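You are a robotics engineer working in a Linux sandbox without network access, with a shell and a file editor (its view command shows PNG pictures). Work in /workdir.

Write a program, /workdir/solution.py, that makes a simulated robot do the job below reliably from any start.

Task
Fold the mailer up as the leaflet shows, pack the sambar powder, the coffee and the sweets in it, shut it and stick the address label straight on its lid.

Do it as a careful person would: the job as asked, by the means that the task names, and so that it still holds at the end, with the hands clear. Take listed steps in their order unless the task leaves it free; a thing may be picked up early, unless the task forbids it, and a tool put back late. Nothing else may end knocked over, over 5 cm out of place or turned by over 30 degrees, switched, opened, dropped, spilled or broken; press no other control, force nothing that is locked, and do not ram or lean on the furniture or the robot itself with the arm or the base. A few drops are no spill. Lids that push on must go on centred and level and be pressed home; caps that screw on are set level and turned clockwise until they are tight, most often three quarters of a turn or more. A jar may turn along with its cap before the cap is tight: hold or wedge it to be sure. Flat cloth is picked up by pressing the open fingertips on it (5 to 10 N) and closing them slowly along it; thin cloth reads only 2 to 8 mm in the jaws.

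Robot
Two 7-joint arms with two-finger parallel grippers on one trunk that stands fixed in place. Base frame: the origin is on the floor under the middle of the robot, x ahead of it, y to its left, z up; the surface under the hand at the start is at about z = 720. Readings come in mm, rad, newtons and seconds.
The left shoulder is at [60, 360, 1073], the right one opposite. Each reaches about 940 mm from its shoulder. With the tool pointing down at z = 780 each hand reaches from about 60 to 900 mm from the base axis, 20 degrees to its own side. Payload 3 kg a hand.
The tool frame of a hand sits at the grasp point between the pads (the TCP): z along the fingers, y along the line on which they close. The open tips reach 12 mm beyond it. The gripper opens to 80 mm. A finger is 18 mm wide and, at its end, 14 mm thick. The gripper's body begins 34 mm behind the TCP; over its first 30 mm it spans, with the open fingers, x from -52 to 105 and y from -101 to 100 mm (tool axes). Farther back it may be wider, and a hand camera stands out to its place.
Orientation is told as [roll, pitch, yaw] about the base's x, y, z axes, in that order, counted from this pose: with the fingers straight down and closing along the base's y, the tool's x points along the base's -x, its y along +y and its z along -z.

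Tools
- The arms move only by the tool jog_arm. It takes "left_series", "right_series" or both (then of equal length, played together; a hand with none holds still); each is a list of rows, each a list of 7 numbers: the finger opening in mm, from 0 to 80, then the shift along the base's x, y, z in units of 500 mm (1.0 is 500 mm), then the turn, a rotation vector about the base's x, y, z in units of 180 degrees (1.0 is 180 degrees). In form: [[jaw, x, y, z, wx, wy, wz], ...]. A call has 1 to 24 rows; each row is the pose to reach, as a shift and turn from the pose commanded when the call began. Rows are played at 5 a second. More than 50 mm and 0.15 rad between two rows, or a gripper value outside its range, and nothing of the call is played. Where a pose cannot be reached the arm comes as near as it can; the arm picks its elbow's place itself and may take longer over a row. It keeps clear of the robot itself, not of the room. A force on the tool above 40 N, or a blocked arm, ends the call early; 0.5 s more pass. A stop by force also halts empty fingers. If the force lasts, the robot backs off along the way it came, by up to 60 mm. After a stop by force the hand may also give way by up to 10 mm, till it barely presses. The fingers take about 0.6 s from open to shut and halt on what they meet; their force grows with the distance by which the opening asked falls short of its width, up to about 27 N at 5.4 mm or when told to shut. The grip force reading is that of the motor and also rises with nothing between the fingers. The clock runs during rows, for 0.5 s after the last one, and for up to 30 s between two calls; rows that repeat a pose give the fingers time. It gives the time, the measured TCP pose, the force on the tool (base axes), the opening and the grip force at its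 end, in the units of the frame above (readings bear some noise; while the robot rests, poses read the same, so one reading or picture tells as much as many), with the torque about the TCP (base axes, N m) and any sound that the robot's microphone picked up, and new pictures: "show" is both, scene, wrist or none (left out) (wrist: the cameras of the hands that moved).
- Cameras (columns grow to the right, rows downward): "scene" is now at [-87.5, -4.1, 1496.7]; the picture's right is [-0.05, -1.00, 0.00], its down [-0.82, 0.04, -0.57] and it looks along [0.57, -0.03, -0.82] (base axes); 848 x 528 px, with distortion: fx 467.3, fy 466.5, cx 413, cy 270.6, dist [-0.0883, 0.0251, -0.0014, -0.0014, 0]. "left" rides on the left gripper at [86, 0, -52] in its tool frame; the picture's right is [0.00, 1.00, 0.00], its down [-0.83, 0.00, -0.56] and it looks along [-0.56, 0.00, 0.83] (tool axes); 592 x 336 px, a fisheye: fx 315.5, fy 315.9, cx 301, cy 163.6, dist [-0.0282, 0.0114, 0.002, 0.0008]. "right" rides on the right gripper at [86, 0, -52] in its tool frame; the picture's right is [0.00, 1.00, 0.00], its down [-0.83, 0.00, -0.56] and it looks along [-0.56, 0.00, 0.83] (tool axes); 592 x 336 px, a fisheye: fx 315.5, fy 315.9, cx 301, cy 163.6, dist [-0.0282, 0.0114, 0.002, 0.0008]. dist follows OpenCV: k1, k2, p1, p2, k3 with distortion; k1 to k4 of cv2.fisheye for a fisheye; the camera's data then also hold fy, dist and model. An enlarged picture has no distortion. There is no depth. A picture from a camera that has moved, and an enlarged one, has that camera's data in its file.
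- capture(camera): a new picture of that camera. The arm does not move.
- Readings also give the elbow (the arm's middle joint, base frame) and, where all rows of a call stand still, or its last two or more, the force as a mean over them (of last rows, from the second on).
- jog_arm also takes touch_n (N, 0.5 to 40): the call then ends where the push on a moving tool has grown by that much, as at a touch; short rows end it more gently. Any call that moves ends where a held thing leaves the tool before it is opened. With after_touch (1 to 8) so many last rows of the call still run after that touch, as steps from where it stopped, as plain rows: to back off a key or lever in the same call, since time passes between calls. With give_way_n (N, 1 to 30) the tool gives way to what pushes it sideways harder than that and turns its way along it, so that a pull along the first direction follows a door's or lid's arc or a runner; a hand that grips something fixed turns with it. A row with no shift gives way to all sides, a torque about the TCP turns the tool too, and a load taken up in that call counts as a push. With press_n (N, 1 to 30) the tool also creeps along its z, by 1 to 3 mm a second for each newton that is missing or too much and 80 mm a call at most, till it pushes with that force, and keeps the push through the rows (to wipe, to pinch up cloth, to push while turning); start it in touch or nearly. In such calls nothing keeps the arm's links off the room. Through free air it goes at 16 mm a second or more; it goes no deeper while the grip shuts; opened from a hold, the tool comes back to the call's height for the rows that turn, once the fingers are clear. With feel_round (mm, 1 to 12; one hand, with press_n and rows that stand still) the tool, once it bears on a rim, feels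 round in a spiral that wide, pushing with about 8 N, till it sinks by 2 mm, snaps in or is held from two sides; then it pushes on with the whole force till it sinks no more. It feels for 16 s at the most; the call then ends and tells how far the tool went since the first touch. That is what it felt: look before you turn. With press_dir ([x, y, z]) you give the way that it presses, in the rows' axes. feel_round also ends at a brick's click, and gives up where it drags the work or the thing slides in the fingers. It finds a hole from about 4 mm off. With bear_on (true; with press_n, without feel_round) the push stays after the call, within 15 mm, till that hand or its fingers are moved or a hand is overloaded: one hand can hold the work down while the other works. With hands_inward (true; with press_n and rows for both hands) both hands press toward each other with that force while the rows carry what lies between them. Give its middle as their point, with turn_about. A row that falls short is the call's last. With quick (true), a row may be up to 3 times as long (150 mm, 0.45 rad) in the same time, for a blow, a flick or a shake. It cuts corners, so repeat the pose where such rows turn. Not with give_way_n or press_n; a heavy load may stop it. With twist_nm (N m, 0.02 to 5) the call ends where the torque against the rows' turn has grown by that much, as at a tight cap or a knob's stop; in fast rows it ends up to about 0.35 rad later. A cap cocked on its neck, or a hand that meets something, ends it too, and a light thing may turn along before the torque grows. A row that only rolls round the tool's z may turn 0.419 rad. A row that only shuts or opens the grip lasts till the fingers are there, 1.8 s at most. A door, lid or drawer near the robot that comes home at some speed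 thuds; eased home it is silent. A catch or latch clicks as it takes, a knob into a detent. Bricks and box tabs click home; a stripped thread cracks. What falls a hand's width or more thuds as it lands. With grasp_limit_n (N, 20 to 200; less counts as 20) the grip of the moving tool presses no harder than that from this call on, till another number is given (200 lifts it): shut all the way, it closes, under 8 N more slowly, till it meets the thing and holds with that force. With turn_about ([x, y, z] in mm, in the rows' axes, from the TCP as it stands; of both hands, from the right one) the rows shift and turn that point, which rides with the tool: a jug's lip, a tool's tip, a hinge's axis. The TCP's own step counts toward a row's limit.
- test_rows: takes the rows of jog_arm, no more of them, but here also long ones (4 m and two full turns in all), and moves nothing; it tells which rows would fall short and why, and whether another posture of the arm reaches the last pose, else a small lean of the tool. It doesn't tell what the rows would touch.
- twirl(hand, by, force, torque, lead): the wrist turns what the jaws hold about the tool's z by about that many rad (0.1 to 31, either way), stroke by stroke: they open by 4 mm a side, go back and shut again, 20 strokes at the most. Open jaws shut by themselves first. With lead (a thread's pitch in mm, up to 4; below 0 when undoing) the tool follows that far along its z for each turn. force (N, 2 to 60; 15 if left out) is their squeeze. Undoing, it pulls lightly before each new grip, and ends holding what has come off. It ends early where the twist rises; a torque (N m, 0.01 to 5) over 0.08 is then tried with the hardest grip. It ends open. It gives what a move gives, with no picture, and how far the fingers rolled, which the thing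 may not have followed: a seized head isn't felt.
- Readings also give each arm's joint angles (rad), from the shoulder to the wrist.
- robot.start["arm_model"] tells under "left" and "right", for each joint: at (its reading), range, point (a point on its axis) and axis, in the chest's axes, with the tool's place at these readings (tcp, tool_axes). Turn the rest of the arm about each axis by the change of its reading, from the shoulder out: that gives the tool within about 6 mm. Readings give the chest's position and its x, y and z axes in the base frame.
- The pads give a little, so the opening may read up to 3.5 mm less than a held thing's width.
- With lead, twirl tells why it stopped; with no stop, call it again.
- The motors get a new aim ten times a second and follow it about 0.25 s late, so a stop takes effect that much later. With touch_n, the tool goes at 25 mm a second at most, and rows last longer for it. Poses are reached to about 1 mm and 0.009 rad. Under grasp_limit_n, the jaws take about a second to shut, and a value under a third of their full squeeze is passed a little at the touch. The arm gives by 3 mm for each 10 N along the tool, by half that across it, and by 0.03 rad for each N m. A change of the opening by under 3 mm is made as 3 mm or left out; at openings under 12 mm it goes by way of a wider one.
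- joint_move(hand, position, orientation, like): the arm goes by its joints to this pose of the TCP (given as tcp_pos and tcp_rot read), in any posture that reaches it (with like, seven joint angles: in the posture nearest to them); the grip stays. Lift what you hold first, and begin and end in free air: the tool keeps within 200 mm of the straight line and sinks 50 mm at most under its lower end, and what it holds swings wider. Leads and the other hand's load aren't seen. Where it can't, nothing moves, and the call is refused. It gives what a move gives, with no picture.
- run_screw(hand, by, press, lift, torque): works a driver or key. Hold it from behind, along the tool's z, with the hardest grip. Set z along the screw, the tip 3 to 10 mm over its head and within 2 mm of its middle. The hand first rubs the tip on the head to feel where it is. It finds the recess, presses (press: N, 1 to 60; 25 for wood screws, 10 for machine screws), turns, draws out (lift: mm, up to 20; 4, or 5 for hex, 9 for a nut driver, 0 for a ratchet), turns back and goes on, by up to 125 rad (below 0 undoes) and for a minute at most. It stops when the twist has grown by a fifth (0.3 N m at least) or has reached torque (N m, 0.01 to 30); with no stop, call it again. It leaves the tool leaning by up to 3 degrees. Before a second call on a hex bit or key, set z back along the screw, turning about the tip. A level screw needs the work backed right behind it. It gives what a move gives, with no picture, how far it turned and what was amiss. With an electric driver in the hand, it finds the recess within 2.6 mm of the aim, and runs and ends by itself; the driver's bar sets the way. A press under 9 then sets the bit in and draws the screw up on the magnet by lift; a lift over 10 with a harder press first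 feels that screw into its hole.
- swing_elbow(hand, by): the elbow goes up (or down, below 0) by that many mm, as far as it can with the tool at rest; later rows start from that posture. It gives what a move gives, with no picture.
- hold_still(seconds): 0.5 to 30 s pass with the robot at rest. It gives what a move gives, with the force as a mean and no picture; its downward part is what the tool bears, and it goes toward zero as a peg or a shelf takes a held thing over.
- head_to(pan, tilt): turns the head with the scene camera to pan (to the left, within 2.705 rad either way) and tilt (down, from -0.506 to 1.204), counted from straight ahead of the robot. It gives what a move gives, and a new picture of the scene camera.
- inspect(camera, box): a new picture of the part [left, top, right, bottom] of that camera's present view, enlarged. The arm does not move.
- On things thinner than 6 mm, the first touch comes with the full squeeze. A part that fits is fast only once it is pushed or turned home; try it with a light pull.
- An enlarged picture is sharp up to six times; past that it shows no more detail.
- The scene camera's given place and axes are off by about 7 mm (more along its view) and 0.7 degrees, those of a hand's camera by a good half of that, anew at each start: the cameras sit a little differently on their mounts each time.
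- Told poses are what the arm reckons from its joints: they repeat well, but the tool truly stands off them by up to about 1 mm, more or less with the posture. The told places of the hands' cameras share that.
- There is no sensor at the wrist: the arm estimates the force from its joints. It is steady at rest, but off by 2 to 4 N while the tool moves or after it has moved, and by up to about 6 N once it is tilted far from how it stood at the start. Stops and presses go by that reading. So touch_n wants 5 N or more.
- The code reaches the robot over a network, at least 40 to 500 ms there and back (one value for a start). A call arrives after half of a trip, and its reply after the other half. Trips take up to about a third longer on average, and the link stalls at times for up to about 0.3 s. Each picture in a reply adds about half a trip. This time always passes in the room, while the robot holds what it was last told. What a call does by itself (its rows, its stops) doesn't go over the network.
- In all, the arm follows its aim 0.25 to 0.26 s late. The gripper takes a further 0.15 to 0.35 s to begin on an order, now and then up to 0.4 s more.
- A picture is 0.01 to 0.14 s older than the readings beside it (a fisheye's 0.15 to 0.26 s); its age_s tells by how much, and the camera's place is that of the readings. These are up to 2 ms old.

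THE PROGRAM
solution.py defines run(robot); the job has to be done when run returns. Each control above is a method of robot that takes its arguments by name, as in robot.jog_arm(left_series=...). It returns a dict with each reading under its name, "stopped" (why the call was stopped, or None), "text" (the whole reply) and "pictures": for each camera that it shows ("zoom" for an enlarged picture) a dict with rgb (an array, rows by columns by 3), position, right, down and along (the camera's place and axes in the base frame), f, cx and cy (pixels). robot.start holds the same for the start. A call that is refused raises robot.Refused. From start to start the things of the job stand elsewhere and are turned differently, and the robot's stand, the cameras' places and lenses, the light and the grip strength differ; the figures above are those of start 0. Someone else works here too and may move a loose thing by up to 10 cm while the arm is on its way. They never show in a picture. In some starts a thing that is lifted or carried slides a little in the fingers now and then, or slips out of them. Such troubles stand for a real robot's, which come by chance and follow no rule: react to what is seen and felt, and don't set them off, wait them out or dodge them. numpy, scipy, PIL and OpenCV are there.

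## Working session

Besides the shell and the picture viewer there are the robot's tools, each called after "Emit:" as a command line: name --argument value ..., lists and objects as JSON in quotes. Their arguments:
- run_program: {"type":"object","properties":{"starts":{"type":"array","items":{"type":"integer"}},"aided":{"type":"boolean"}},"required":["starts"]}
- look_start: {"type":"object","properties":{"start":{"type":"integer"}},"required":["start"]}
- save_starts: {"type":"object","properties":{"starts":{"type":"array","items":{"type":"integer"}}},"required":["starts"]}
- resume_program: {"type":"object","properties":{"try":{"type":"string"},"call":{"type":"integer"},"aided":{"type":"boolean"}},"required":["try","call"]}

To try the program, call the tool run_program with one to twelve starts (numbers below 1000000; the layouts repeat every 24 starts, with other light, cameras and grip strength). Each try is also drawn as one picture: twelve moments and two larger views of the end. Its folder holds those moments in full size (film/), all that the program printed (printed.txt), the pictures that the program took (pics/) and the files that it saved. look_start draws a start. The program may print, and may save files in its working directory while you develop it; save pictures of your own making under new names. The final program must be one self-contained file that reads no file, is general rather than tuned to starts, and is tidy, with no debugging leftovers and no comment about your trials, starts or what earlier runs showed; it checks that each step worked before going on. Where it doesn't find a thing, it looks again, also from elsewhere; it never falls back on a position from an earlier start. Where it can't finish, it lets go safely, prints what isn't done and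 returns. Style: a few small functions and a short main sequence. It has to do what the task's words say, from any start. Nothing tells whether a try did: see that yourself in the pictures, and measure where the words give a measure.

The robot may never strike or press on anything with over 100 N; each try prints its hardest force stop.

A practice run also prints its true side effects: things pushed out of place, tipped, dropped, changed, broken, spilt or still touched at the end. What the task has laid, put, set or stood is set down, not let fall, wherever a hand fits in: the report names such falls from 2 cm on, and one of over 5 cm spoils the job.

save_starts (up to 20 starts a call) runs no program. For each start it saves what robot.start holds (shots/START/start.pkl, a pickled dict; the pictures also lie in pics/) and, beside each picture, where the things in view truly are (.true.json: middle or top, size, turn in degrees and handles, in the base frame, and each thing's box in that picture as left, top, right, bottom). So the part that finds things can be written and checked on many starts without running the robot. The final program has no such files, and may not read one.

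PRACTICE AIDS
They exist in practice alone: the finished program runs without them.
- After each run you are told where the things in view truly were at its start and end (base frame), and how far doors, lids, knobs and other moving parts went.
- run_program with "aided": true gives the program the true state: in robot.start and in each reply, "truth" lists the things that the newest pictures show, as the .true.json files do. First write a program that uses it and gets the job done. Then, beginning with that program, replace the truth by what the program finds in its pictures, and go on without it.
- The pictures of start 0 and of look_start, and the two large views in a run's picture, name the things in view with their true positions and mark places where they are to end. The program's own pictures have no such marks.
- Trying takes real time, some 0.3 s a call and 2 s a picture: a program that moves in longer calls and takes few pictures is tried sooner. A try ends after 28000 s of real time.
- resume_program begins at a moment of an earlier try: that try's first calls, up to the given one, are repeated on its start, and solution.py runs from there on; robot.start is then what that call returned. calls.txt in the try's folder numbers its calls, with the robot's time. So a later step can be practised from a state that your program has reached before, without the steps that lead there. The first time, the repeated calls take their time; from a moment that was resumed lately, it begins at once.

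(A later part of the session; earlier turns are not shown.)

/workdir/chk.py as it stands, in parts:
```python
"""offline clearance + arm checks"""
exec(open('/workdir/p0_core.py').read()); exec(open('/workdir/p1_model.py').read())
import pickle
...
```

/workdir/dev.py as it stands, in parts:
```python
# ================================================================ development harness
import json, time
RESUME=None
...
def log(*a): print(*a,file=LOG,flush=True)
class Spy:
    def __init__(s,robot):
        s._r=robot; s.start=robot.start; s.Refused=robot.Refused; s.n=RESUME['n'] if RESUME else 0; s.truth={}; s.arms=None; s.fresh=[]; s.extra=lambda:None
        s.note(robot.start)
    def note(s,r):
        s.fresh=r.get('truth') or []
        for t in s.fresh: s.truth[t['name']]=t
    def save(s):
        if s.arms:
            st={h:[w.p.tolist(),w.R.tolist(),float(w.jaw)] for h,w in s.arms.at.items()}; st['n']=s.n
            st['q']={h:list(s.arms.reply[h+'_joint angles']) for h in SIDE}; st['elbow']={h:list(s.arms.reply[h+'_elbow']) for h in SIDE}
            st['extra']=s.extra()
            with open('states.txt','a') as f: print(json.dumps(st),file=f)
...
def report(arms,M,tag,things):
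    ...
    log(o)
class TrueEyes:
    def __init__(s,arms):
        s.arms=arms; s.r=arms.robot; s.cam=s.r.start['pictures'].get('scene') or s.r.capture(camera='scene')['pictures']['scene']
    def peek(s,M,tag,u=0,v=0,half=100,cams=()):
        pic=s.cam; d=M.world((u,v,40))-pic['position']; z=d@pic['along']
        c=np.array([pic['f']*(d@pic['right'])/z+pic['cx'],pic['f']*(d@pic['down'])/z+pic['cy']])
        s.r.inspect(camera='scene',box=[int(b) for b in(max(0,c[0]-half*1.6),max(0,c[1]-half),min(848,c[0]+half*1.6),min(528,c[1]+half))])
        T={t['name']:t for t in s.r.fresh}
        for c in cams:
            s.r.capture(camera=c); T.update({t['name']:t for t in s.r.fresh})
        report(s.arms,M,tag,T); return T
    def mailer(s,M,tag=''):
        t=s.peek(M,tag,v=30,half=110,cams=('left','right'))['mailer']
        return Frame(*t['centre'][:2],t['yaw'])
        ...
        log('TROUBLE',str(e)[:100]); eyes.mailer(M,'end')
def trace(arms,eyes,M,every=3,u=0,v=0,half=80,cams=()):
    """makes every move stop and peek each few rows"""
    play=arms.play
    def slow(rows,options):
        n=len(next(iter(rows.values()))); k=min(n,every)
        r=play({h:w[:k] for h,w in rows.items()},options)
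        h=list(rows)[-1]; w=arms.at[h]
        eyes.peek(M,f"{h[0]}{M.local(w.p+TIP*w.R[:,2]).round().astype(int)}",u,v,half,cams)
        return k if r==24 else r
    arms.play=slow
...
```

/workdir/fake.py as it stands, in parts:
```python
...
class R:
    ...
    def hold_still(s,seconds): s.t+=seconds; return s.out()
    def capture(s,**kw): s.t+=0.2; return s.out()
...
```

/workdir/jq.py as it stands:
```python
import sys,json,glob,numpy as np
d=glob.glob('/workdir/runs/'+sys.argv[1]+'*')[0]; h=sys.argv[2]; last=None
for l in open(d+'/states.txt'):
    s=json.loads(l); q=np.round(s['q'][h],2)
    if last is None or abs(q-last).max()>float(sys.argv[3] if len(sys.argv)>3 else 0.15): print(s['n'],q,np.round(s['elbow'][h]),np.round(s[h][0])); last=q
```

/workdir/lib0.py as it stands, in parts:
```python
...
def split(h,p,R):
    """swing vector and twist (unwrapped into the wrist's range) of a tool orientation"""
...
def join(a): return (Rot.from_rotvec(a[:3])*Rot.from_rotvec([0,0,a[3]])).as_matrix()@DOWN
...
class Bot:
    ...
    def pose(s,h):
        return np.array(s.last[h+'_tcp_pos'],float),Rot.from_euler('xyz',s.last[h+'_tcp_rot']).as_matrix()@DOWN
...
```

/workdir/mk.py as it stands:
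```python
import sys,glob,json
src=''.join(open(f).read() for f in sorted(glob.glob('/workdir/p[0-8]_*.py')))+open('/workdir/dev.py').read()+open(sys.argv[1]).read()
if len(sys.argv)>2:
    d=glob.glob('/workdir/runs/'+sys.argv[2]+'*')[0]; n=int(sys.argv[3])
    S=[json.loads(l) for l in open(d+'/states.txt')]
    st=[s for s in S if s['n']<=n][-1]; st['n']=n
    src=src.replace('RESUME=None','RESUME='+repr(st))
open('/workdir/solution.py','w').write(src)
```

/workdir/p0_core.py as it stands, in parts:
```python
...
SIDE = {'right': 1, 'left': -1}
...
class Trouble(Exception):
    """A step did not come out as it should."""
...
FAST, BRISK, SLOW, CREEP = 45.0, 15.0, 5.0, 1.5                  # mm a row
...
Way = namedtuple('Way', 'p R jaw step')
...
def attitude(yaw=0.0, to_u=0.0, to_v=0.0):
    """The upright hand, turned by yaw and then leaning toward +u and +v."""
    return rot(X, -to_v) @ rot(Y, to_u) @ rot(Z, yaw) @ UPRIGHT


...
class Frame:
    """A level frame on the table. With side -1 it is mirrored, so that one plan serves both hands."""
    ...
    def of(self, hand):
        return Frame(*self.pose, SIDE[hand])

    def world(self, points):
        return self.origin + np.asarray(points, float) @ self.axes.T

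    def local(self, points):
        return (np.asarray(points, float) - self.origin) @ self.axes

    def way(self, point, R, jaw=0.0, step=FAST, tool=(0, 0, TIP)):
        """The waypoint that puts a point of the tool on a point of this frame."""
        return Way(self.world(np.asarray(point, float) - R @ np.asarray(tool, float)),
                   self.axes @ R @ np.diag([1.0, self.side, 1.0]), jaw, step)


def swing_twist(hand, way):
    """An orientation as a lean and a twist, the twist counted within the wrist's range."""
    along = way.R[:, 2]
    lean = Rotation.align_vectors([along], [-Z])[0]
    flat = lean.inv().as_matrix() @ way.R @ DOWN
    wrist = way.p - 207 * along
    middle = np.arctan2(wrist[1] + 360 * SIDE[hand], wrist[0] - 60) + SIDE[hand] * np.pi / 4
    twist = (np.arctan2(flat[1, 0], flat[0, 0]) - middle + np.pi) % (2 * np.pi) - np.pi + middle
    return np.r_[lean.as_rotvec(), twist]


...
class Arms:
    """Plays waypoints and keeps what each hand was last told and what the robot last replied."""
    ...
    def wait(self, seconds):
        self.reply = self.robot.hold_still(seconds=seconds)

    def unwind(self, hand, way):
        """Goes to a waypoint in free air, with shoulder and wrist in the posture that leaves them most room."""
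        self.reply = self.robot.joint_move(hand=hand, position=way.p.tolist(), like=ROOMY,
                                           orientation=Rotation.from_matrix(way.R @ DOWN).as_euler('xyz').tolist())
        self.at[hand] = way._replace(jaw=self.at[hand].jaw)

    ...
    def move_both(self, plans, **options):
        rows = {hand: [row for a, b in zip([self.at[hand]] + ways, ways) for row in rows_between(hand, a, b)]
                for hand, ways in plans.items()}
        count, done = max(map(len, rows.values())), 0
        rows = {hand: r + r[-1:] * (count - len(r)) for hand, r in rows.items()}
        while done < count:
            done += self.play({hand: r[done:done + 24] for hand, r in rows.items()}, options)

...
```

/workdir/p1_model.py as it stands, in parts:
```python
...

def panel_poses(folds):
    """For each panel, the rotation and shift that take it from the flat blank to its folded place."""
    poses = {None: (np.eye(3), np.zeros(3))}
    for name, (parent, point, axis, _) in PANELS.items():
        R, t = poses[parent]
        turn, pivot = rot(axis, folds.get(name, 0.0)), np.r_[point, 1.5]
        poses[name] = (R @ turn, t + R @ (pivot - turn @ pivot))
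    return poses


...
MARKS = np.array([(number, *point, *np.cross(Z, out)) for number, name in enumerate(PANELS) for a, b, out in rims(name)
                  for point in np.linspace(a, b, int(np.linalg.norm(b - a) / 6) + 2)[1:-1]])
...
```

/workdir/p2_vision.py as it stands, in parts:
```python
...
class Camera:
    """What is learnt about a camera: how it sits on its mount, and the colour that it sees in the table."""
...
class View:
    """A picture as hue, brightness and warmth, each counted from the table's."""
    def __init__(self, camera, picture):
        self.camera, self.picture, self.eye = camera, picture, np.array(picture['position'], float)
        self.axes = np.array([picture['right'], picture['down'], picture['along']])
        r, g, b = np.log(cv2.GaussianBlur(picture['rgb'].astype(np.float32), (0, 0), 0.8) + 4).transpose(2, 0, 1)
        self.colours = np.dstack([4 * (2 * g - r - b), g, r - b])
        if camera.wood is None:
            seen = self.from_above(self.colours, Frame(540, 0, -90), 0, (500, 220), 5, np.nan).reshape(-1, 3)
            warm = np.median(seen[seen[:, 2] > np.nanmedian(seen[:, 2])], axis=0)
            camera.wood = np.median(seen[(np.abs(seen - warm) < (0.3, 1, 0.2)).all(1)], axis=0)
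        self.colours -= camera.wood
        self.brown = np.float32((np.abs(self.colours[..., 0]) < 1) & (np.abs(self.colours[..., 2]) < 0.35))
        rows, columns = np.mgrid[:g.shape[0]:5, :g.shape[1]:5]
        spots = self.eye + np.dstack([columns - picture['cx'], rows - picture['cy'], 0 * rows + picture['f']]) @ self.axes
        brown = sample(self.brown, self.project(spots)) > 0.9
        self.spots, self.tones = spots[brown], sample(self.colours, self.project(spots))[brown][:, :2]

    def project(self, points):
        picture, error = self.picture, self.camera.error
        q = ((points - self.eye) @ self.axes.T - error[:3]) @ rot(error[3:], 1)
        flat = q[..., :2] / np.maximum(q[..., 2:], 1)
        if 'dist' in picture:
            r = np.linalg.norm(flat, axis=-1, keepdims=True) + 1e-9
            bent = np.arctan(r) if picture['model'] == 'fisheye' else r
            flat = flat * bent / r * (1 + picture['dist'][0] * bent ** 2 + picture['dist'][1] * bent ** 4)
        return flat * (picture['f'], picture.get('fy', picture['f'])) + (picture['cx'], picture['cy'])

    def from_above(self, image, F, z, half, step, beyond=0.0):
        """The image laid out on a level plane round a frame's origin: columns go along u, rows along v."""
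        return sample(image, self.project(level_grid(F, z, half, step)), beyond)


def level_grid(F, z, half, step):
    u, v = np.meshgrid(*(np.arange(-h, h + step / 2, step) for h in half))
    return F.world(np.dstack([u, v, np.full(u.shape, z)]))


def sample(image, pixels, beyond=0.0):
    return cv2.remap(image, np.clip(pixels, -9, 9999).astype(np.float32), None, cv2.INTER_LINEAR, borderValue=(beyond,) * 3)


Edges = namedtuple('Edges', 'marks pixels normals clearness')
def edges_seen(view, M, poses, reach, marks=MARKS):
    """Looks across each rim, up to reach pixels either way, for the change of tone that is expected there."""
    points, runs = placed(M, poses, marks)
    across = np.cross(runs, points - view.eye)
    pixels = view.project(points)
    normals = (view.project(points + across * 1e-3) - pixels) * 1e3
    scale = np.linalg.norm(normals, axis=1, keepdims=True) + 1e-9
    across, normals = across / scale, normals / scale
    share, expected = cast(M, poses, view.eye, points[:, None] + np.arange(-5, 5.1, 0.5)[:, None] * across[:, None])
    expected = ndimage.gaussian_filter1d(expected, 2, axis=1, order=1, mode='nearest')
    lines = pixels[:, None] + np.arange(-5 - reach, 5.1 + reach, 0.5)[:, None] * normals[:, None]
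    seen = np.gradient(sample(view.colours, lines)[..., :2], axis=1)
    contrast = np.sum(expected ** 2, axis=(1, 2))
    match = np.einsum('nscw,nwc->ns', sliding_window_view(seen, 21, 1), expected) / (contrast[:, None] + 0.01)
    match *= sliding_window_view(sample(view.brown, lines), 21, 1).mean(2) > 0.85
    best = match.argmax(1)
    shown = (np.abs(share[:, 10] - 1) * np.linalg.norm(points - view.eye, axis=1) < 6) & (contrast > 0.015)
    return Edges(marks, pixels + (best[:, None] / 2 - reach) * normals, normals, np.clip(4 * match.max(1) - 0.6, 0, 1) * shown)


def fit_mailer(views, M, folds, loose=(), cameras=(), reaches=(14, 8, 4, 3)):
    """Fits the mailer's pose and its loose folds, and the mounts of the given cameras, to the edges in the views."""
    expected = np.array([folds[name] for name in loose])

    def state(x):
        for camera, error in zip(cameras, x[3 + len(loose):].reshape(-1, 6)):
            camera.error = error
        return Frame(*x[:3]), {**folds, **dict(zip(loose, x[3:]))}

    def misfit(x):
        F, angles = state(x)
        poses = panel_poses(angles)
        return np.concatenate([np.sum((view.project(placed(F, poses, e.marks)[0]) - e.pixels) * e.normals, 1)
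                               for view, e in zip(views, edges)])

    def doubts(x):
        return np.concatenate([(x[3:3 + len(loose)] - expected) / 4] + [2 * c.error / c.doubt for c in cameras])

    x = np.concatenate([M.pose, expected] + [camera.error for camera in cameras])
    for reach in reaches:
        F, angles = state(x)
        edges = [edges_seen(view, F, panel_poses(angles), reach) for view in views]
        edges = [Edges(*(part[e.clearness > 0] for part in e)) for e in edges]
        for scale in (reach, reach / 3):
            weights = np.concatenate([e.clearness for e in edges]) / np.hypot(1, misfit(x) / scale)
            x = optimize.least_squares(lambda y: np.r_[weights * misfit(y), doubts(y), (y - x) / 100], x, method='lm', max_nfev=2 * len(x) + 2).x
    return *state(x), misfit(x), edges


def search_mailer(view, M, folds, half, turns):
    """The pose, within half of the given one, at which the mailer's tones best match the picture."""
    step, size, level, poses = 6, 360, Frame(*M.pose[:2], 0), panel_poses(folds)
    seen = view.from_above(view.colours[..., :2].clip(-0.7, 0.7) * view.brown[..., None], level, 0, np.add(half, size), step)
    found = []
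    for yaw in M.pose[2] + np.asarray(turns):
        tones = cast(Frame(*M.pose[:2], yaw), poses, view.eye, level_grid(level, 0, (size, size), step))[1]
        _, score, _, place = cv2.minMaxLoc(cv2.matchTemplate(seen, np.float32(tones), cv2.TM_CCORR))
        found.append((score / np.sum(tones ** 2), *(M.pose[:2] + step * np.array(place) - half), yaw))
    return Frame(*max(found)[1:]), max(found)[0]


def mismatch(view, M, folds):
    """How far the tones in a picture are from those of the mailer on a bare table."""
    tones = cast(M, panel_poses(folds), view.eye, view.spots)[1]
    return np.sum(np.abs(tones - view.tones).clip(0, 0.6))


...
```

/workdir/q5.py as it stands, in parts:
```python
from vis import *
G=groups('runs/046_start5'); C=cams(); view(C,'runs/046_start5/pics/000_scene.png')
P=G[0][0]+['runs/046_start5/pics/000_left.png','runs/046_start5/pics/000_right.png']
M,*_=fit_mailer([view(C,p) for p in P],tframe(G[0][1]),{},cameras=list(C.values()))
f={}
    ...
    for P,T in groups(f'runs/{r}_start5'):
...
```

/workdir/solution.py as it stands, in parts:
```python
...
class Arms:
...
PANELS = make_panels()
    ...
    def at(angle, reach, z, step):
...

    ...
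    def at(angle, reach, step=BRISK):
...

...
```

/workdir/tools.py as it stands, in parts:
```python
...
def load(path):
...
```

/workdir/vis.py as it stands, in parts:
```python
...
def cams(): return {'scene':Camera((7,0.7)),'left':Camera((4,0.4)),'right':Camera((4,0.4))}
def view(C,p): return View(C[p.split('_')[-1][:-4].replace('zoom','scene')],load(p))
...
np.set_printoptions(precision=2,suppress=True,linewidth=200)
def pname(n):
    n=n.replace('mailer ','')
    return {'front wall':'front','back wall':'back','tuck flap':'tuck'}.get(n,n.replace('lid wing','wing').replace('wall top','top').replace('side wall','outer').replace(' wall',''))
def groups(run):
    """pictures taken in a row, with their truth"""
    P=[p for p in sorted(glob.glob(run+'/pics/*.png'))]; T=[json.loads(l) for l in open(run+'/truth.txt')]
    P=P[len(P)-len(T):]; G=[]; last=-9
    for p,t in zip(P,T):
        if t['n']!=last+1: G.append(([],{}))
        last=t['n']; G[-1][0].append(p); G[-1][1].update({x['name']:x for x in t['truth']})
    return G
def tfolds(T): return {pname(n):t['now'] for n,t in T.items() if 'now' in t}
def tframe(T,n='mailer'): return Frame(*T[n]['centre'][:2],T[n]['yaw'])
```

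```bash
cd /workdir && python3 - <<'E'
s=open('p2_vision.py').read()
s=s[:s.index('def mismatch')]+'''def support(views, M, folds, marks=MARKS):
    """How many of the rims that should show do so, less those that do not."""
    return sum(np.sum(edges_seen(view, M, panel_poses(folds), 2, marks).clearness - PEN) for view in views)


PEN = 0.6


def scan_fold(views, M, folds, name):
    """The angle of one fold that the pictures bear out best."""
    carried = [name]
    for other, panel in PANELS.items():
        carried += [other] * (panel[0] in carried)
    marks = MARKS[np.isin(list(PANELS), carried)[MARKS[:, 0].astype(int)]]
    return max(range(-9, 130, 3), key=lambda angle: support(views, M, {**folds, name: angle}, marks))
'''
a=s.index("        rows, columns = np.mgrid"); b=s.index("\n    def project")
s=s[:a]+s[b:]
s=s.replace("""    match *= sliding_window_view(sample(view.brown, lines), 21, 1).mean(2) > 0.85
""","""    plain = sliding_window_view(sample(view.brown, lines), 21, 1).mean(2) > 0.85
    match *= plain
""").replace("""    return Edges(marks, pixels + (best[:, None] / 2 - reach) * normals, normals, np.clip(4 * match.max(1) - 0.6, 0, 1) * shown)
""","""    found = marks, pixels + (best[:, None] / 2 - reach) * normals, normals, np.clip(4 * match.max(1) - 0.6, 0, 1)
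    return Edges(*(part[shown & plain.any(1)] for part in found))
""").replace("""        edges = [Edges(*(part[e.clearness > 0] for part in e)) for e in edges]
""","")
open('p2_vision.py','w').write(s)
E
python3 q5.py 2>&1| tail -32
```

```text
047 24_ 29/27 0/0 0/0 0/-9 0/0 0/0 t=0.6
047 036 29/78 0/0 0/0 0/-3 0/0 -0/0 t=0.5
047 053 90/78 -0/0 0/0 0/-9 0/-3 -0/6 t=0.5
047 069 79/78 -0/0 0/0 0/-3 0/-3 -0/6 t=0.5
050 081 78/78 68/57 0/0 0/-3 0/0 0/6 t=0.5
050 093 78/78 85/84 -10/-9 0/0 -8/-3 0/3 t=0.5
050 109 75/72 81/81 78/75 148/87 -8/-6 -0/9 t=0.5
051 189 74/75 79/78 78/75 85/84 -8/-6 -0/9 t=0.8
052 105 78/78 85/78 78/93 0/0 -8/-9 0/0 t=0.5
052 113 78/69 78/78 78/78 0/90 -8/-6 0/9 t=0.5
052 119 90/90 77/78 77/78 88/87 -8/-6 0/0 t=0.5
052 133 90/90 76/75 89/78 88/90 -8/24 1/48 t=0.7
052 149 90/90 78/78 90/102 88/93 -8/-6 0/0 t=0.5
053 146 90/90 85/84 90/84 88/84 -8/-9 1/0 t=0.5
053 162 90/90 81/81 90/105 88/93 -8/-6 1/0 t=0.5
058 191 90/90 88/87 90/87 90/84 -8/-6 0/0 t=0.5
058 198 90/90 88/87 90/90 90/96 -8/-6 0/0 t=0.5
058 206 90/90 89/105 90/93 90/87 90/96 0/0 t=0.5
058 213 90/90 89/90 90/90 90/84 90/93 0/0 t=0.5
058 226 90/93 89/90 90/123 90/84 90/93 90/48 t=0.7
058 241 90/93 89/90 90/90 90/84 90/81 90/90 t=0.5
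058 246 90/90 89/90 90/87 90/93 90/81 90/90 t=0.5
061 318 1/3 94/93 1/3 -1/0 t=0.4
061 337 94/90 93/90 1/3 -1/0 t=0.4
063 354 94/93 93/93 32/33 1/3 t=0.4
063 365 94/90 93/129 118/123 15/15 t=0.4
063 369 94/90 93/81 118/114 36/36 t=0.4
063 373 94/87 93/81 118/72 46/45 t=0.4
063 377 94/129 93/75 118/15 59/60 t=0.4
063 386 94/81 93/87 90/84 89/96 t=0.4
```

```bash
cd /workdir && for r in 046 047 050 054 058 060 061 063 067; do echo "# $r"; python3 jq.py ${r}_start5 left 0.6; done 2>&1 | sed 's/  */ /g' | tail -70; grep -n "ROOMY\|like=" runs/050_start5/solution.py; cat runs/068_start*/log.txt | cut -c1-200 | head -12
```

```text
# 046
0 [ 0.16 -0.31 0.09 2.7 0.04 0.74 0.22] [ 42. 356. 1399.] [442. 263. 967.]
5 [ 0.39 0.56 0.12 2.37 -0.27 0.23 1.31] [ 275. 260. 1298.] [474. 102. 731.]
7 [-0.02 -0. 0.36 2.58 0.02 0.56 0.15] [ 136. 332. 1389.] [480. 210. 902.]
11 [0.26 0.93 0.4 1.66 0.19 1. 0.78] [ 340. 252. 1202.] [501. -42. 731.]
23 [-0. -0.01 0.35 2.59 0. 0.57 0.23] [ 134. 332. 1390.] [475. 209. 902.]
27 [ 0.33 0.51 0.39 2.42 0.28 0.11 -1.29] [ 257. 258. 1312.] [425. 16. 768.]
28 [-0.29 0.68 0.89 2.52 0.32 -0.04 -1.57] [ 307. 367. 1287.] [427. 31. 787.]
33 [ 0.32 0.51 0.4 2.43 0.29 0.11 -1.3 ] [ 258. 260. 1313.] [425. 16. 768.]
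# 047
18 [0.26 0.93 0.4 1.66 0.18 1. 0.78] [ 340. 252. 1201.] [501. -42. 731.]
27 [-0. -0.01 0.35 2.59 0.01 0.56 0.22] [ 133. 332. 1390.] [475. 209. 902.]
31 [ 0.34 0.52 0.35 2.32 -0.49 0.38 -0.56] [ 261. 259. 1310.] [425. 13. 770.]
33 [ 1.15 0.52 -0.46 2.37 -1.28 0. 0.39] [ 184. 172. 1309.] [408. 14. 765.]
37 [ 0.35 0.51 0.35 2.32 -0.49 0.37 -0.56] [ 259. 257. 1310.] [425. 13. 768.]
40 [-0.16 0.61 0.46 2.44 -0.01 0.11 -1.44] [ 304. 362. 1290.] [496. 166. 728.]
# 050
30 [-0. -0.01 0.35 2.59 0.01 0.56 0.22] [ 134. 332. 1390.] [475. 209. 902.]
33 [-1.66 0.55 1.88 2.44 -0.63 0.98 0.55] [ 126. 509. 1356.] [507. 275. 992.]
34 [-0.37 0.89 0.98 2.27 -1.25 0.66 -0.14] [ 341. 395. 1236.] [425. 14. 770.]
41 [-0.2 0.89 0.78 2.17 -0.76 0.42 1.02] [ 348. 358. 1226.] [451. -9. 745.]
48 [-0.83 1.03 0.95 2.32 -1.33 0.53 -0.54] [ 309. 534. 1194.] [496. 166. 741.]
# 054
74 [-0.82 1.04 0.93 2.31 -1.33 0.53 -0.55] [ 311. 531. 1192.] [496. 166. 728.]
# 058
149 [-0.56 0.94 0.98 2.37 -1.36 0.49 -0.2 ] [ 336. 450. 1222.] [423. 44. 768.]
152 [-1.32 0.38 1.6 2.58 -0.63 0.67 0.67] [ 168. 450. 1368.] [469. 214. 902.]
163 [-0.67 1.17 0.9 2.25 -1.35 0.17 -0.3 ] [ 344. 503. 1149.] [486. 50. 762.]
164 [-0.46 1.4 1.22 2.11 -2.1 1.03 1.86] [ 378. 432. 1097.] [496. -56. 773.]
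172 [-1.08 1.15 1.6 2.48 -1.29 1.26 1.36] [ 267. 576. 1204.] [441. 141. 902.]
191 [-0.47 1.3 1.21 2.1 -1.51 1.13 1.57] [ 374. 433. 1128.] [458. -2. 760.]
198 [-1.09 1.17 1.6 2.48 -1.29 1.27 1.36] [ 268. 578. 1199.] [440. 143. 902.]
# 060
221 [-0.88 0.7 1.37 2.5 -1.05 0.81 1.31] [ 259. 475. 1305.] [430. 112. 862.]
223 [-0.52 0.23 1.05 2.57 -0.44 0.5 0.91] [ 194. 354. 1371.] [430. 112. 862.]
226 [-0.41 0.57 0.35 2.32 -0.85 0.32 1.55] [ 288. 428. 1297.] [557. 341. 750.]
229 [ 0.18 0.69 0.72 1.93 -0.84 1.04 1.38] [ 296. 262. 1277.] [470. -47. 827.]
234 [-0.8 0.12 1.17 2.67 -0.26 0.44 0.6 ] [ 162. 356. 1383.] [440. 191. 862.]
238 [-0.29 0.69 0.38 2.09 -0.75 0.46 1.62] [ 317. 405. 1269.] [622. 286. 750.]
246 [-0.86 0.13 1.22 2.67 -0.29 0.44 0.62] [ 165. 363. 1382.] [440. 191. 862.]
251 [ 0.12 0.64 0.55 2.33 -0.69 0.15 -0.34] [ 298. 289. 1285.] [416. -31. 768.]
# 061
249 [-0.86 0.13 1.23 2.67 -0.29 0.44 0.63] [ 164. 362. 1383.] [440. 191. 862.]
252 [ 0.28 0.65 0.52 2.17 -0.64 0.4 -0.28] [ 288. 253. 1281.] [416. -66. 771.]
265 [-1.5 0.04 2.02 2.6 -0.08 0.56 0.58] [ 133. 334. 1390.] [440. 141. 902.]
271 [-0.79 1.11 1.16 2.25 1.04 0.4 0.57] [ 323. 519. 1184.] [532. 45. 853.]
279 [-1.64 0.13 2.04 2.67 -0.06 0.5 0.57] [ 133. 368. 1391.] [443. 175. 901.]
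# 063
285 [-1.68 0.14 2.08 2.66 -0.22 0.57 0.6 ] [ 131. 370. 1392.] [439. 181. 902.]
287 [-1.12 0.74 1.23 2.57 0.94 0.46 0.68] [ 230. 536. 1289.] [468. 172. 856.]
# 067
329 [-1.12 0.73 1.23 2.57 0.95 0.46 0.67] [ 230. 536. 1289.] [468. 172. 856.]
335 [-0.57 0.38 1.1 2.48 -0.29 0.37 -0.84] [ 226. 380. 1353.] [466. 64. 882.]
353 [ 0.11 0.77 0.64 2.02 -0.47 0.3 -0.57] [ 320. 282. 1255.] [ 496. -103. 802.]
365 [-0.05 0. 0.62 2.57 0. 0.57 0.56] [ 130. 316. 1389.] [438. 121. 902.]
29:ROOMY = [-1.3, 0.6, 1.5, 2.5, -0.7, 0.8, 0.6]                    # joint angles in rad, the elbow out
139:        self.reply = self.robot.joint_move(hand=hand, position=way.p.tolist(), like=ROOMY,
7.6 [63.0, 352.2, 1399.0] [82.1, -584.0, 1308.8] [0.222, -0.239, 0.084, 2.555, 0.031, 0.829, -0.415] [-1.822, 0.826, 1.941, 2.55, -0.846, 1.145, 0.01]
[6] zoom t=8 |l F(-3 1 -0) g79.9 |r F(-2 1 2) g79.9 |  M(494 -84 721 -129)
11.5 [180.9, 294.9, 1369.0] [160.0, -589.1, 1284.0]
16.5 [216.9, 249.9, 1337.0] [217.1, -505.0, 1319.8]
21.5 [277.9, 278.2, 1302.0] [265.1, -558.2, 1232.0]
6.3 [45.0, 348.1, 1399.1] [125.9, -539.0, 1337.9] [-0.033, -0.302, 0.14, 2.615, 0.054, 0.826, -0.639] [-1.632, 0.679, 1.946, 2.52, -0.738, 1.051, 0.133]
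[6] zoom t=6 |l F(3 -4 0) g79.9 |r F(-1 1 -1) g79.9 |  M(481 63 721 -83)
8.7 [136.1, 340.9, 1390.0] [251.9, -468.0, 1314.0]
12.0 [194.0, 324.1, 1368.1] [274.1, -383.1, 1319.0]
16.2 [242.8, 347.1, 1343.0] [334.0, -428.1, 1237.0]
6.7 [46.9, 343.0, 1399.3] [170.1, -501.8, 1346.1] [-0.241, -0.305, 0.155, 2.618, 0.065, 0.824, -0.836] [-1.367, 0.609, 1.859, 2.44, -0.7, 1.021, 0.265]
[6] zoom t=7 |l F(1 -0 0) g79.9 |r F(0 -1 0) g79.9 |  M(375 193 721 -90)
```

```bash
cd /workdir && cat > q6.py <<'E'
from vis import *
import pickle
ims=[]
for n,tr in((0,(494,-84,-129)),(2,(481,63,-83)),(3,(375,193,-89.6)),(9,(430,29,-124))):
    C=cams(); P=sorted(glob.glob(f'runs/068_start{n}/pics/*.png')); P=P[3:]+P[:2]; V=[view(C,p) for p in P]
    M,f,r,E=fit_mailer(V[1:-2],Frame(*tr),{},cameras=list(C.values()),reaches=(25,14,8,4,3))
    pickle.dump({k:(c.error,c.wood) for k,c in C.items()},open(f'v/cal{n}.pkl','wb'))
    T={x['name']:x for l in open(f'runs/068_start{n}/truth.txt') for x in json.loads(l)['truth']}
    row=[]
    for v in(V[0],V[-2]):
      o=''
      for name in('sambar powder','coffee','sweets'):
        if name not in T: row.append(np.zeros((141,201,3),np.uint8)); continue
        F=tframe(T,name); row.append(v.from_above(v.picture['rgb'],F,27,(50,35),.5)[::-1])
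        c=v.from_above(v.colours,F,27,(50,35),1)
        o+=f' | {np.median(c[22:48,20:80],axis=(0,1))} {np.median(c[20:50,[14,86]],axis=(0,1))}'
      print(n,o,'green',np.median(c[20:50,[0,100]],axis=(0,1)))
    for v in(V[0],V[-1]): row.append(np.rot90(v.from_above(v.picture['rgb'],tframe(T,'address label'),75,(35,50),.5)[::-1]))
    ims.append(np.hstack(row))
Image.fromarray(np.vstack(ims)).save('v/a.png')
E
python3 q6.py 2>&1| tail -12
```

```text
0  | [ 0.23  0.63 -0.44] [-1.26 -0.06  0.2 ] | [ 0.24  0.58 -0.46] [-0.39 -0.16 -1.04] | [ 0.25  0.51 -0.44] [1.97 0.41 0.18] green [ 0.73 -0.13 -0.13]
0  | [0. 0. 0.] [0. 0. 0.] | [0. 0. 0.] [0. 0. 0.] | [0. 0. 0.] [0. 0. 0.] green [0. 0. 0.]
2  | [ 0.24  0.49 -0.44] [-1.29 -0.23  0.16] | [ 0.24  0.44 -0.42] [-0.38 -0.22 -0.87] | [ 0.29  0.45 -0.36] [1.6  0.32 0.15] green [ 0.6   0.18 -0.34]
2  | [ 0.19  0.63 -0.43] [-1.04  0.03  0.12] | [ 0.2   0.44 -0.41] [-0.32 -0.12 -0.53] | [ 0.2   0.21 -0.35] [0.95 0.11 0.16] green [ 0.64 -0.2  -0.26]
3  | [ 0.26  0.44 -0.4 ] [-1.37 -0.35  0.28] | [ 0.29  0.49 -0.41] [-0.3  -0.25 -0.93] | [ 0.33  0.57 -0.41] [1.85 0.44 0.13] green [ 1.33 -0.15 -0.58]
3  | [ 0.23  0.34 -0.41] [-1.73 -0.46  0.4 ] | [ 0.25  0.35 -0.39] [-0.52 -0.5  -1.07] | [ 0.26  0.36 -0.4 ] [2.12 0.21 0.32] green [ 0.88 -0.26 -0.4 ]
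9  | [ 0.29  0.45 -0.4 ] [-1.15 -0.2   0.08] | [ 0.29  0.48 -0.43] [-0.2  -0.28 -0.85] | [ 0.37  0.59 -0.37] [1.6  0.44 0.1 ] green [ 1.17 -0.07 -0.46]
9  | [ 0.21  0.48 -0.44] [-0.66  0.01  0.12] | [ 0.27  0.72 -0.44] [-0.29 -0.02 -0.53] | [ 0.3  0.5 -0.4] [2.48 0.38 0.47] green [ 1.22 -0.22 -0.57]
```

View /workdir/v/a.png

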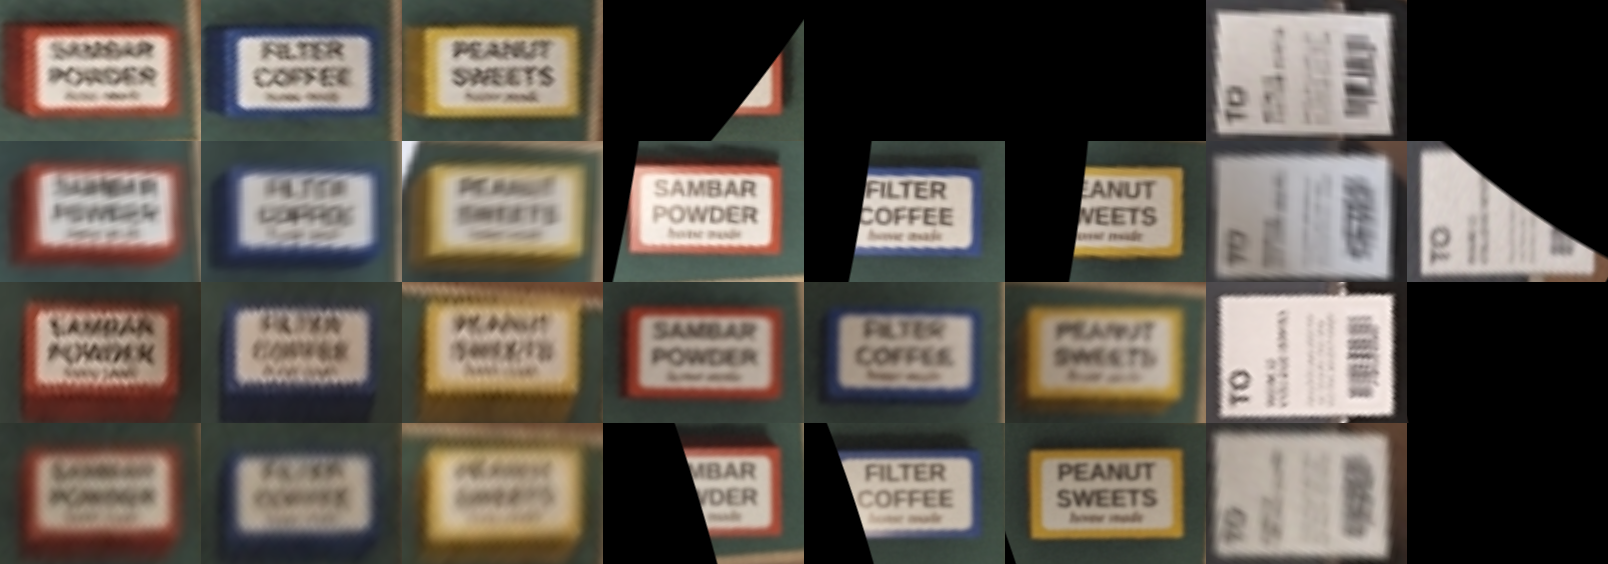

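```bash
cd /workdir && python3 - <<'E'
s=open('p2_vision.py').read()
s=s[:s.index('def support')]
s=s.replace("    return *state(x), misfit(x), edges\n","    return state(x)\n").replace("    return Frame(*max(found)[1:]), max(found)[0]\n","    return Frame(*max(found)[1:])\n")
s+='''def clearness(views, M, folds, marks=MARKS):
    """For each mark that should show in the views, how clearly it does, from 0 to 1."""
    return np.concatenate([edges_seen(view, M, panel_poses(folds), 2, marks).clearness for view in views])


def scan_fold(views, M, folds, name):
    """The angle of one fold that the pictures bear out best."""
    marks = MARKS[np.isin(list(PANELS), carried_by(name))[MARKS[:, 0].astype(int)]]
    return max(range(-9, 130, 3), key=lambda angle: np.sum(clearness(views, M, {**folds, name: angle}, marks) - 0.6))


Patch = namedtuple('Patch', 'half rim contrast')       # a white rectangle, and how the rim round it differs in colour
CARTONS = {name: Patch((33, 18), 4.5, contrast) for name, contrast in
           (('sambar powder', (-1.6, 0, 0.7)), ('coffee', (-0.7, 0, -0.6)), ('sweets', (1.7, 0, 0.65)))}
ON_FEEDER, ON_CARD = Patch((30, 42.5), 6, (0, -1, 0)), Patch((30, 42.5), 6, (0.3, -0.3, 0.25))


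def match_patch(view, patch, F, z, reach, turns, step):
    """The frame, within reach of the given one, in which a patch at height z matches best, and how well."""
    size = np.ceil(np.add(patch.half, patch.rim) / step) * step
    rim = np.clip((np.abs(F.local(level_grid(F, z, size, step))[..., :2]) - patch.half).max(2) / step + 0.5, 0, 1)
    found = []
    for turn in turns:
        seen = view.from_above(view.colours, F.moved(0, 0, turn), z, size + reach, step)
        seen[..., 1] = ndimage.grey_closing(seen[..., 1], int(8 / step) * 2 + 1)
        scores = cv2.matchTemplate(seen * np.not_equal(patch.contrast, 0), np.float32(rim[..., None] * patch.contrast), cv2.TM_CCOEFF_NORMED)
        _, score, _, place = cv2.minMaxLoc(scores)
        found.append((score, turn, *(step * np.array(place) - reach)))
    score, turn, u, v = max(found)
    return F.moved(0, 0, turn).moved(u, v), score


def find_patch(view, patch, F, z, reach, swing=90):
    F = match_patch(view, patch, F, z, reach, range(-swing, swing, 10), 2.5)[0]
    return match_patch(view, patch, F, z, 6, np.arange(-8, 8.1, 0.5), 1)


class Eyes:
    """Keeps track of where the mailer lies and how far each of its creases is folded."""

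    def __init__(self, robot):
        self.robot = robot
        self.cameras = {'scene': Camera((7, 0.7)), 'left': Camera((4, 0.4)), 'right': Camera((4, 0.4))}
        self.scene = self.view('scene')
        self.M, self.folds, self.loose, self.room = HOME, dict.fromkeys(PANELS, 0.0), set(), None

    def view(self, name):
        return View(self.cameras[name], self.robot.capture(camera=name)['pictures'][name])

    def zoom(self, point, half=110):
        half, size = np.array([1.6, 1]) * half, np.array(self.scene.brown.shape[::-1])
        middle = np.clip(self.scene.project(point), half, size - half)
        box = [int(edge) for edge in (*(middle - half), *(middle + half))]
        return View(self.cameras['scene'], self.robot.inspect(camera='scene', box=box)['pictures']['zoom'])

    def views(self):
        self.robot.hold_still(seconds=0.5)
        return [self.zoom(self.M.world((0, 45, 40))), self.view('left'), self.view('right')]

    def look(self, moved=None):
        """Finds the mailer anew. The folds that were moved are given with the angles that they should have now."""
        views, doubtful = self.views(), moved or {}
        self.loose.update(*map(carried_by, doubtful))
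        M, folds, loose = self.M, {**self.folds, **doubtful}, [name for name in PANELS if name in self.loose]
        for _ in range(2):
            M, angles = fit_mailer(views, M, folds, loose, reaches=(14, 8, 4))
            for name in doubtful:
                angles[name] = scan_fold(views, M, angles, name)
            M, angles = fit_mailer(views, M, angles, loose, reaches=(5, 3))
            self.quality = clearness(views, M, angles).mean()
            if self.quality > 0.6:
                self.M, self.folds = M, angles
                return M
            M, doubtful = search_mailer(views[0], self.M, folds, (132, 132), range(-45, 46, 5)), loose
        raise Trouble('the mailer is not to be made out')
'''
open('p2_vision.py','w').write(s)
s=open('p1_model.py').read()
s=s.replace('''def panel_poses(''','''def carried_by(name):
    return [name] + [each for child, panel in PANELS.items() if panel[0] == name for each in carried_by(child)]


def panel_poses(''')
open('p1_model.py','w').write(s)
s=open('p0_core.py').read()
s=s.replace('''    def world(self''','''    def moved(self, u, v, turn=0.0):
        return Frame(*self.world((u, v, 0))[:2], self.pose[2] + turn)

    def world(self''').replace('''def swing_twist''','''HOME = Frame(470, 0, -90)


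def swing_twist''')
open('p0_core.py','w').write(s)
E
cat > p6_plan.py <<'E'


# ---------------------------------------------------------------- finding room on the table

MAP = Frame(550, 0, -90), 0, (750, 400), 5


def survey(arms, eyes):
    """Finds the blank, and learns from several views of it how the cameras sit and where the table is free."""
    everywhere = HOME, eyes.folds, (204, 402), range(-180, 180, 4)
    middle = HOME.moved(-0.6 * search_mailer(eyes.scene, *everywhere).pose[1], 0)
    arms.move_both({hand: [middle.of(hand).way((280, 0, 260), attitude(40), 80)] for hand in SIDE})
    arms.unwind('right', arms.at['right'])
    eyes.scene = eyes.view('scene')
    eyes.M = search_mailer(eyes.scene, *everywhere)
    views, middle = eyes.views(), Frame(*eyes.M.moved(0, 50).pose[:2], -90)
    for point, yaw in (((130, 40, 120), 115), ((190, -40, 170), 80), ((150, -10, 130), -10)):
        arms.move_both({hand: [middle.of(hand).way(point, attitude(yaw), 80)] for hand in SIDE})
        arms.wait(0.5)
        views += [eyes.view(hand) for hand in SIDE]
    eyes.M = fit_mailer(views, eyes.M, eyes.folds, reaches=(25, 14))[0]
    eyes.M = fit_mailer(views, eyes.M, eyes.folds, cameras=eyes.cameras.values())[0]
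    eyes.quality = min(clearness([view], eyes.M, eyes.folds).mean() for view in views)
    free = np.any([view.from_above(view.brown * (view.colours[..., 1] > -0.7), *MAP) > 0.9 for view in views + [eyes.scene]], 0)
    free = ndimage.median_filter(free, 5)
    eyes.room = np.float32(ndimage.distance_transform_edt(free) - ndimage.distance_transform_edt(~free)) * MAP[3]
E
python3 - <<'E'
s=open('/workdir/dev.py').read()
a=s.index('class TrueEyes'); b=s.index('def trace')
s=s[:a]+'''def pname(n):
    n=n.replace('mailer ','')
    return {'front wall':'front','back wall':'back','tuck flap':'tuck'}.get(n,n.replace('lid wing','wing').replace('wall top','top').replace('side wall','outer').replace(' wall',''))
def ab(n): return ''.join(w[0] for w in n.split()).upper() if ' ' in n else n[0]
class DevEyes(Eyes):
    quality=0; shown={}
    def tell(s,tag):
        a=s.arms; T=s.robot.truth; new={n for n,k in s.robot.when.items() if k>s.robot.n-3}
        o=f"[{s.robot.n}] {tag} t={a.reply['t']:.0f} Q{s.quality:.2f} M({' '.join(f'{x:.0f}' for x in s.M.pose)})"
        if 'mailer' in new:
            t=T['mailer']; d=s.M.local(t['centre']); e=(t['yaw']-s.M.pose[2]+180)%360-180
            if max(abs(d[0]),abs(d[1]),1.3*abs(e))>1.05: o+=f" ERR({d[0]:.1f} {d[1]:.1f} {e:.1f})"
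            if t['tilt']>1: o+=f" TILT{t['tilt']}"
        tf={pname(n):T[n]['now'] for n in new if 'now' in T[n]}
        for n,v in s.folds.items():
            bad=n in tf and abs(tf[n]-v)>6
            if bad or abs(v-s.shown.get(n,0))>2.5: o+=f" {ab(n)}={v:.0f}"+(f"/{tf[n]:.0f}" if bad else ''); s.shown[n]=v
        for h in SIDE:
            q=a.reply[h+'_joint angles']
            if abs(q[4])>2.2 or q[1]<-0.4: o+=f" {h[0]}q2={q[1]:.1f},q5={q[4]:.1f}"
        log(o)
    def look(s,*a,**k):
        tag=sys._getframe(1).f_code.co_name
        if tag=='expect': tag=sys._getframe(2).f_code.co_name
        try: return Eyes.look(s,*a,**k)
        finally: s.tell(tag)
    def peek(s,M,tag,u=0,v=0,half=100,cams=()):
        s.zoom(M.world((u,v,40)),half); T={t['name']:t for t in s.robot.fresh}
        for c in cams:
            s.robot.capture(camera=c); T.update({t['name']:t for t in s.robot.fresh})
        report(s.arms,M,tag,T); return T
    def state(s):
        if s.room is not None: np.save('room.npy',s.room)
        return {'M':s.M.pose.tolist(),'folds':{k:float(v) for k,v in s.folds.items()},'loose':sorted(s.loose),'cams':{k:(c.error.tolist(),None if c.wood is None else c.wood.tolist()) for k,c in s.cameras.items()}}
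def run(robot):
    spy=Spy(robot); arms=spy.arms=Arms(spy)
    if RESUME:
        for h in SIDE: arms.at[h]=Way(np.array(RESUME[h][0]),np.array(RESUME[h][1]),RESUME[h][2],FAST)
    eyes=DevEyes(spy); eyes.arms=arms
    if RESUME:
        x=RESUME['extra']; eyes.M=Frame(*x['M']); eyes.folds=x['folds']; eyes.loose=set(x['loose']); eyes.shown=dict(x['folds'])
        for k,(e,w) in x['cams'].items(): eyes.cameras[k].error=np.array(e); eyes.cameras[k].wood=np.float32(w)
        import zlib,base64; eyes.room=np.frombuffer(zlib.decompress(base64.b64decode(RESUME['room'])),np.int8).reshape(161,301).astype(np.float32)
    spy.extra=eyes.state
    globals()['print']=lambda *a,**k: _print(*a,**k) if k else log(f'  [{spy.n}] >>',*a)
    try: main(arms,eyes)
    except Trouble as e: log('TROUBLE',str(e)[:100])
    spy.save()
'''+s[b:]
s=s.replace("import json, time","import json, time, sys\n_print=print").replace("s.truth={};","s.truth={}; s.when={};").replace("for t in s.fresh: s.truth[t['name']]=t","for t in s.fresh: s.truth[t['name']]=t; s.when[t['name']]=s.n")
open('/workdir/dev.py','w').write(s)
s=open('/workdir/mk.py').read()
s=s.replace("    src=src.replace","    import numpy as np,zlib,base64; st['room']=base64.b64encode(zlib.compress(np.load(d+'/room.npy').clip(-100,100).astype(np.int8).tobytes())).decode()\n    src=src.replace")
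open('/workdir/mk.py','w').write(s)
E
cat > m4.py <<'E'
def main(arms,eyes):
    survey(arms,eyes); eyes.tell('survey')
E
python3 mk.py m4.py && python3 -c "exec(open('/workdir/solution.py').read())"
```

```text
(no output)
```

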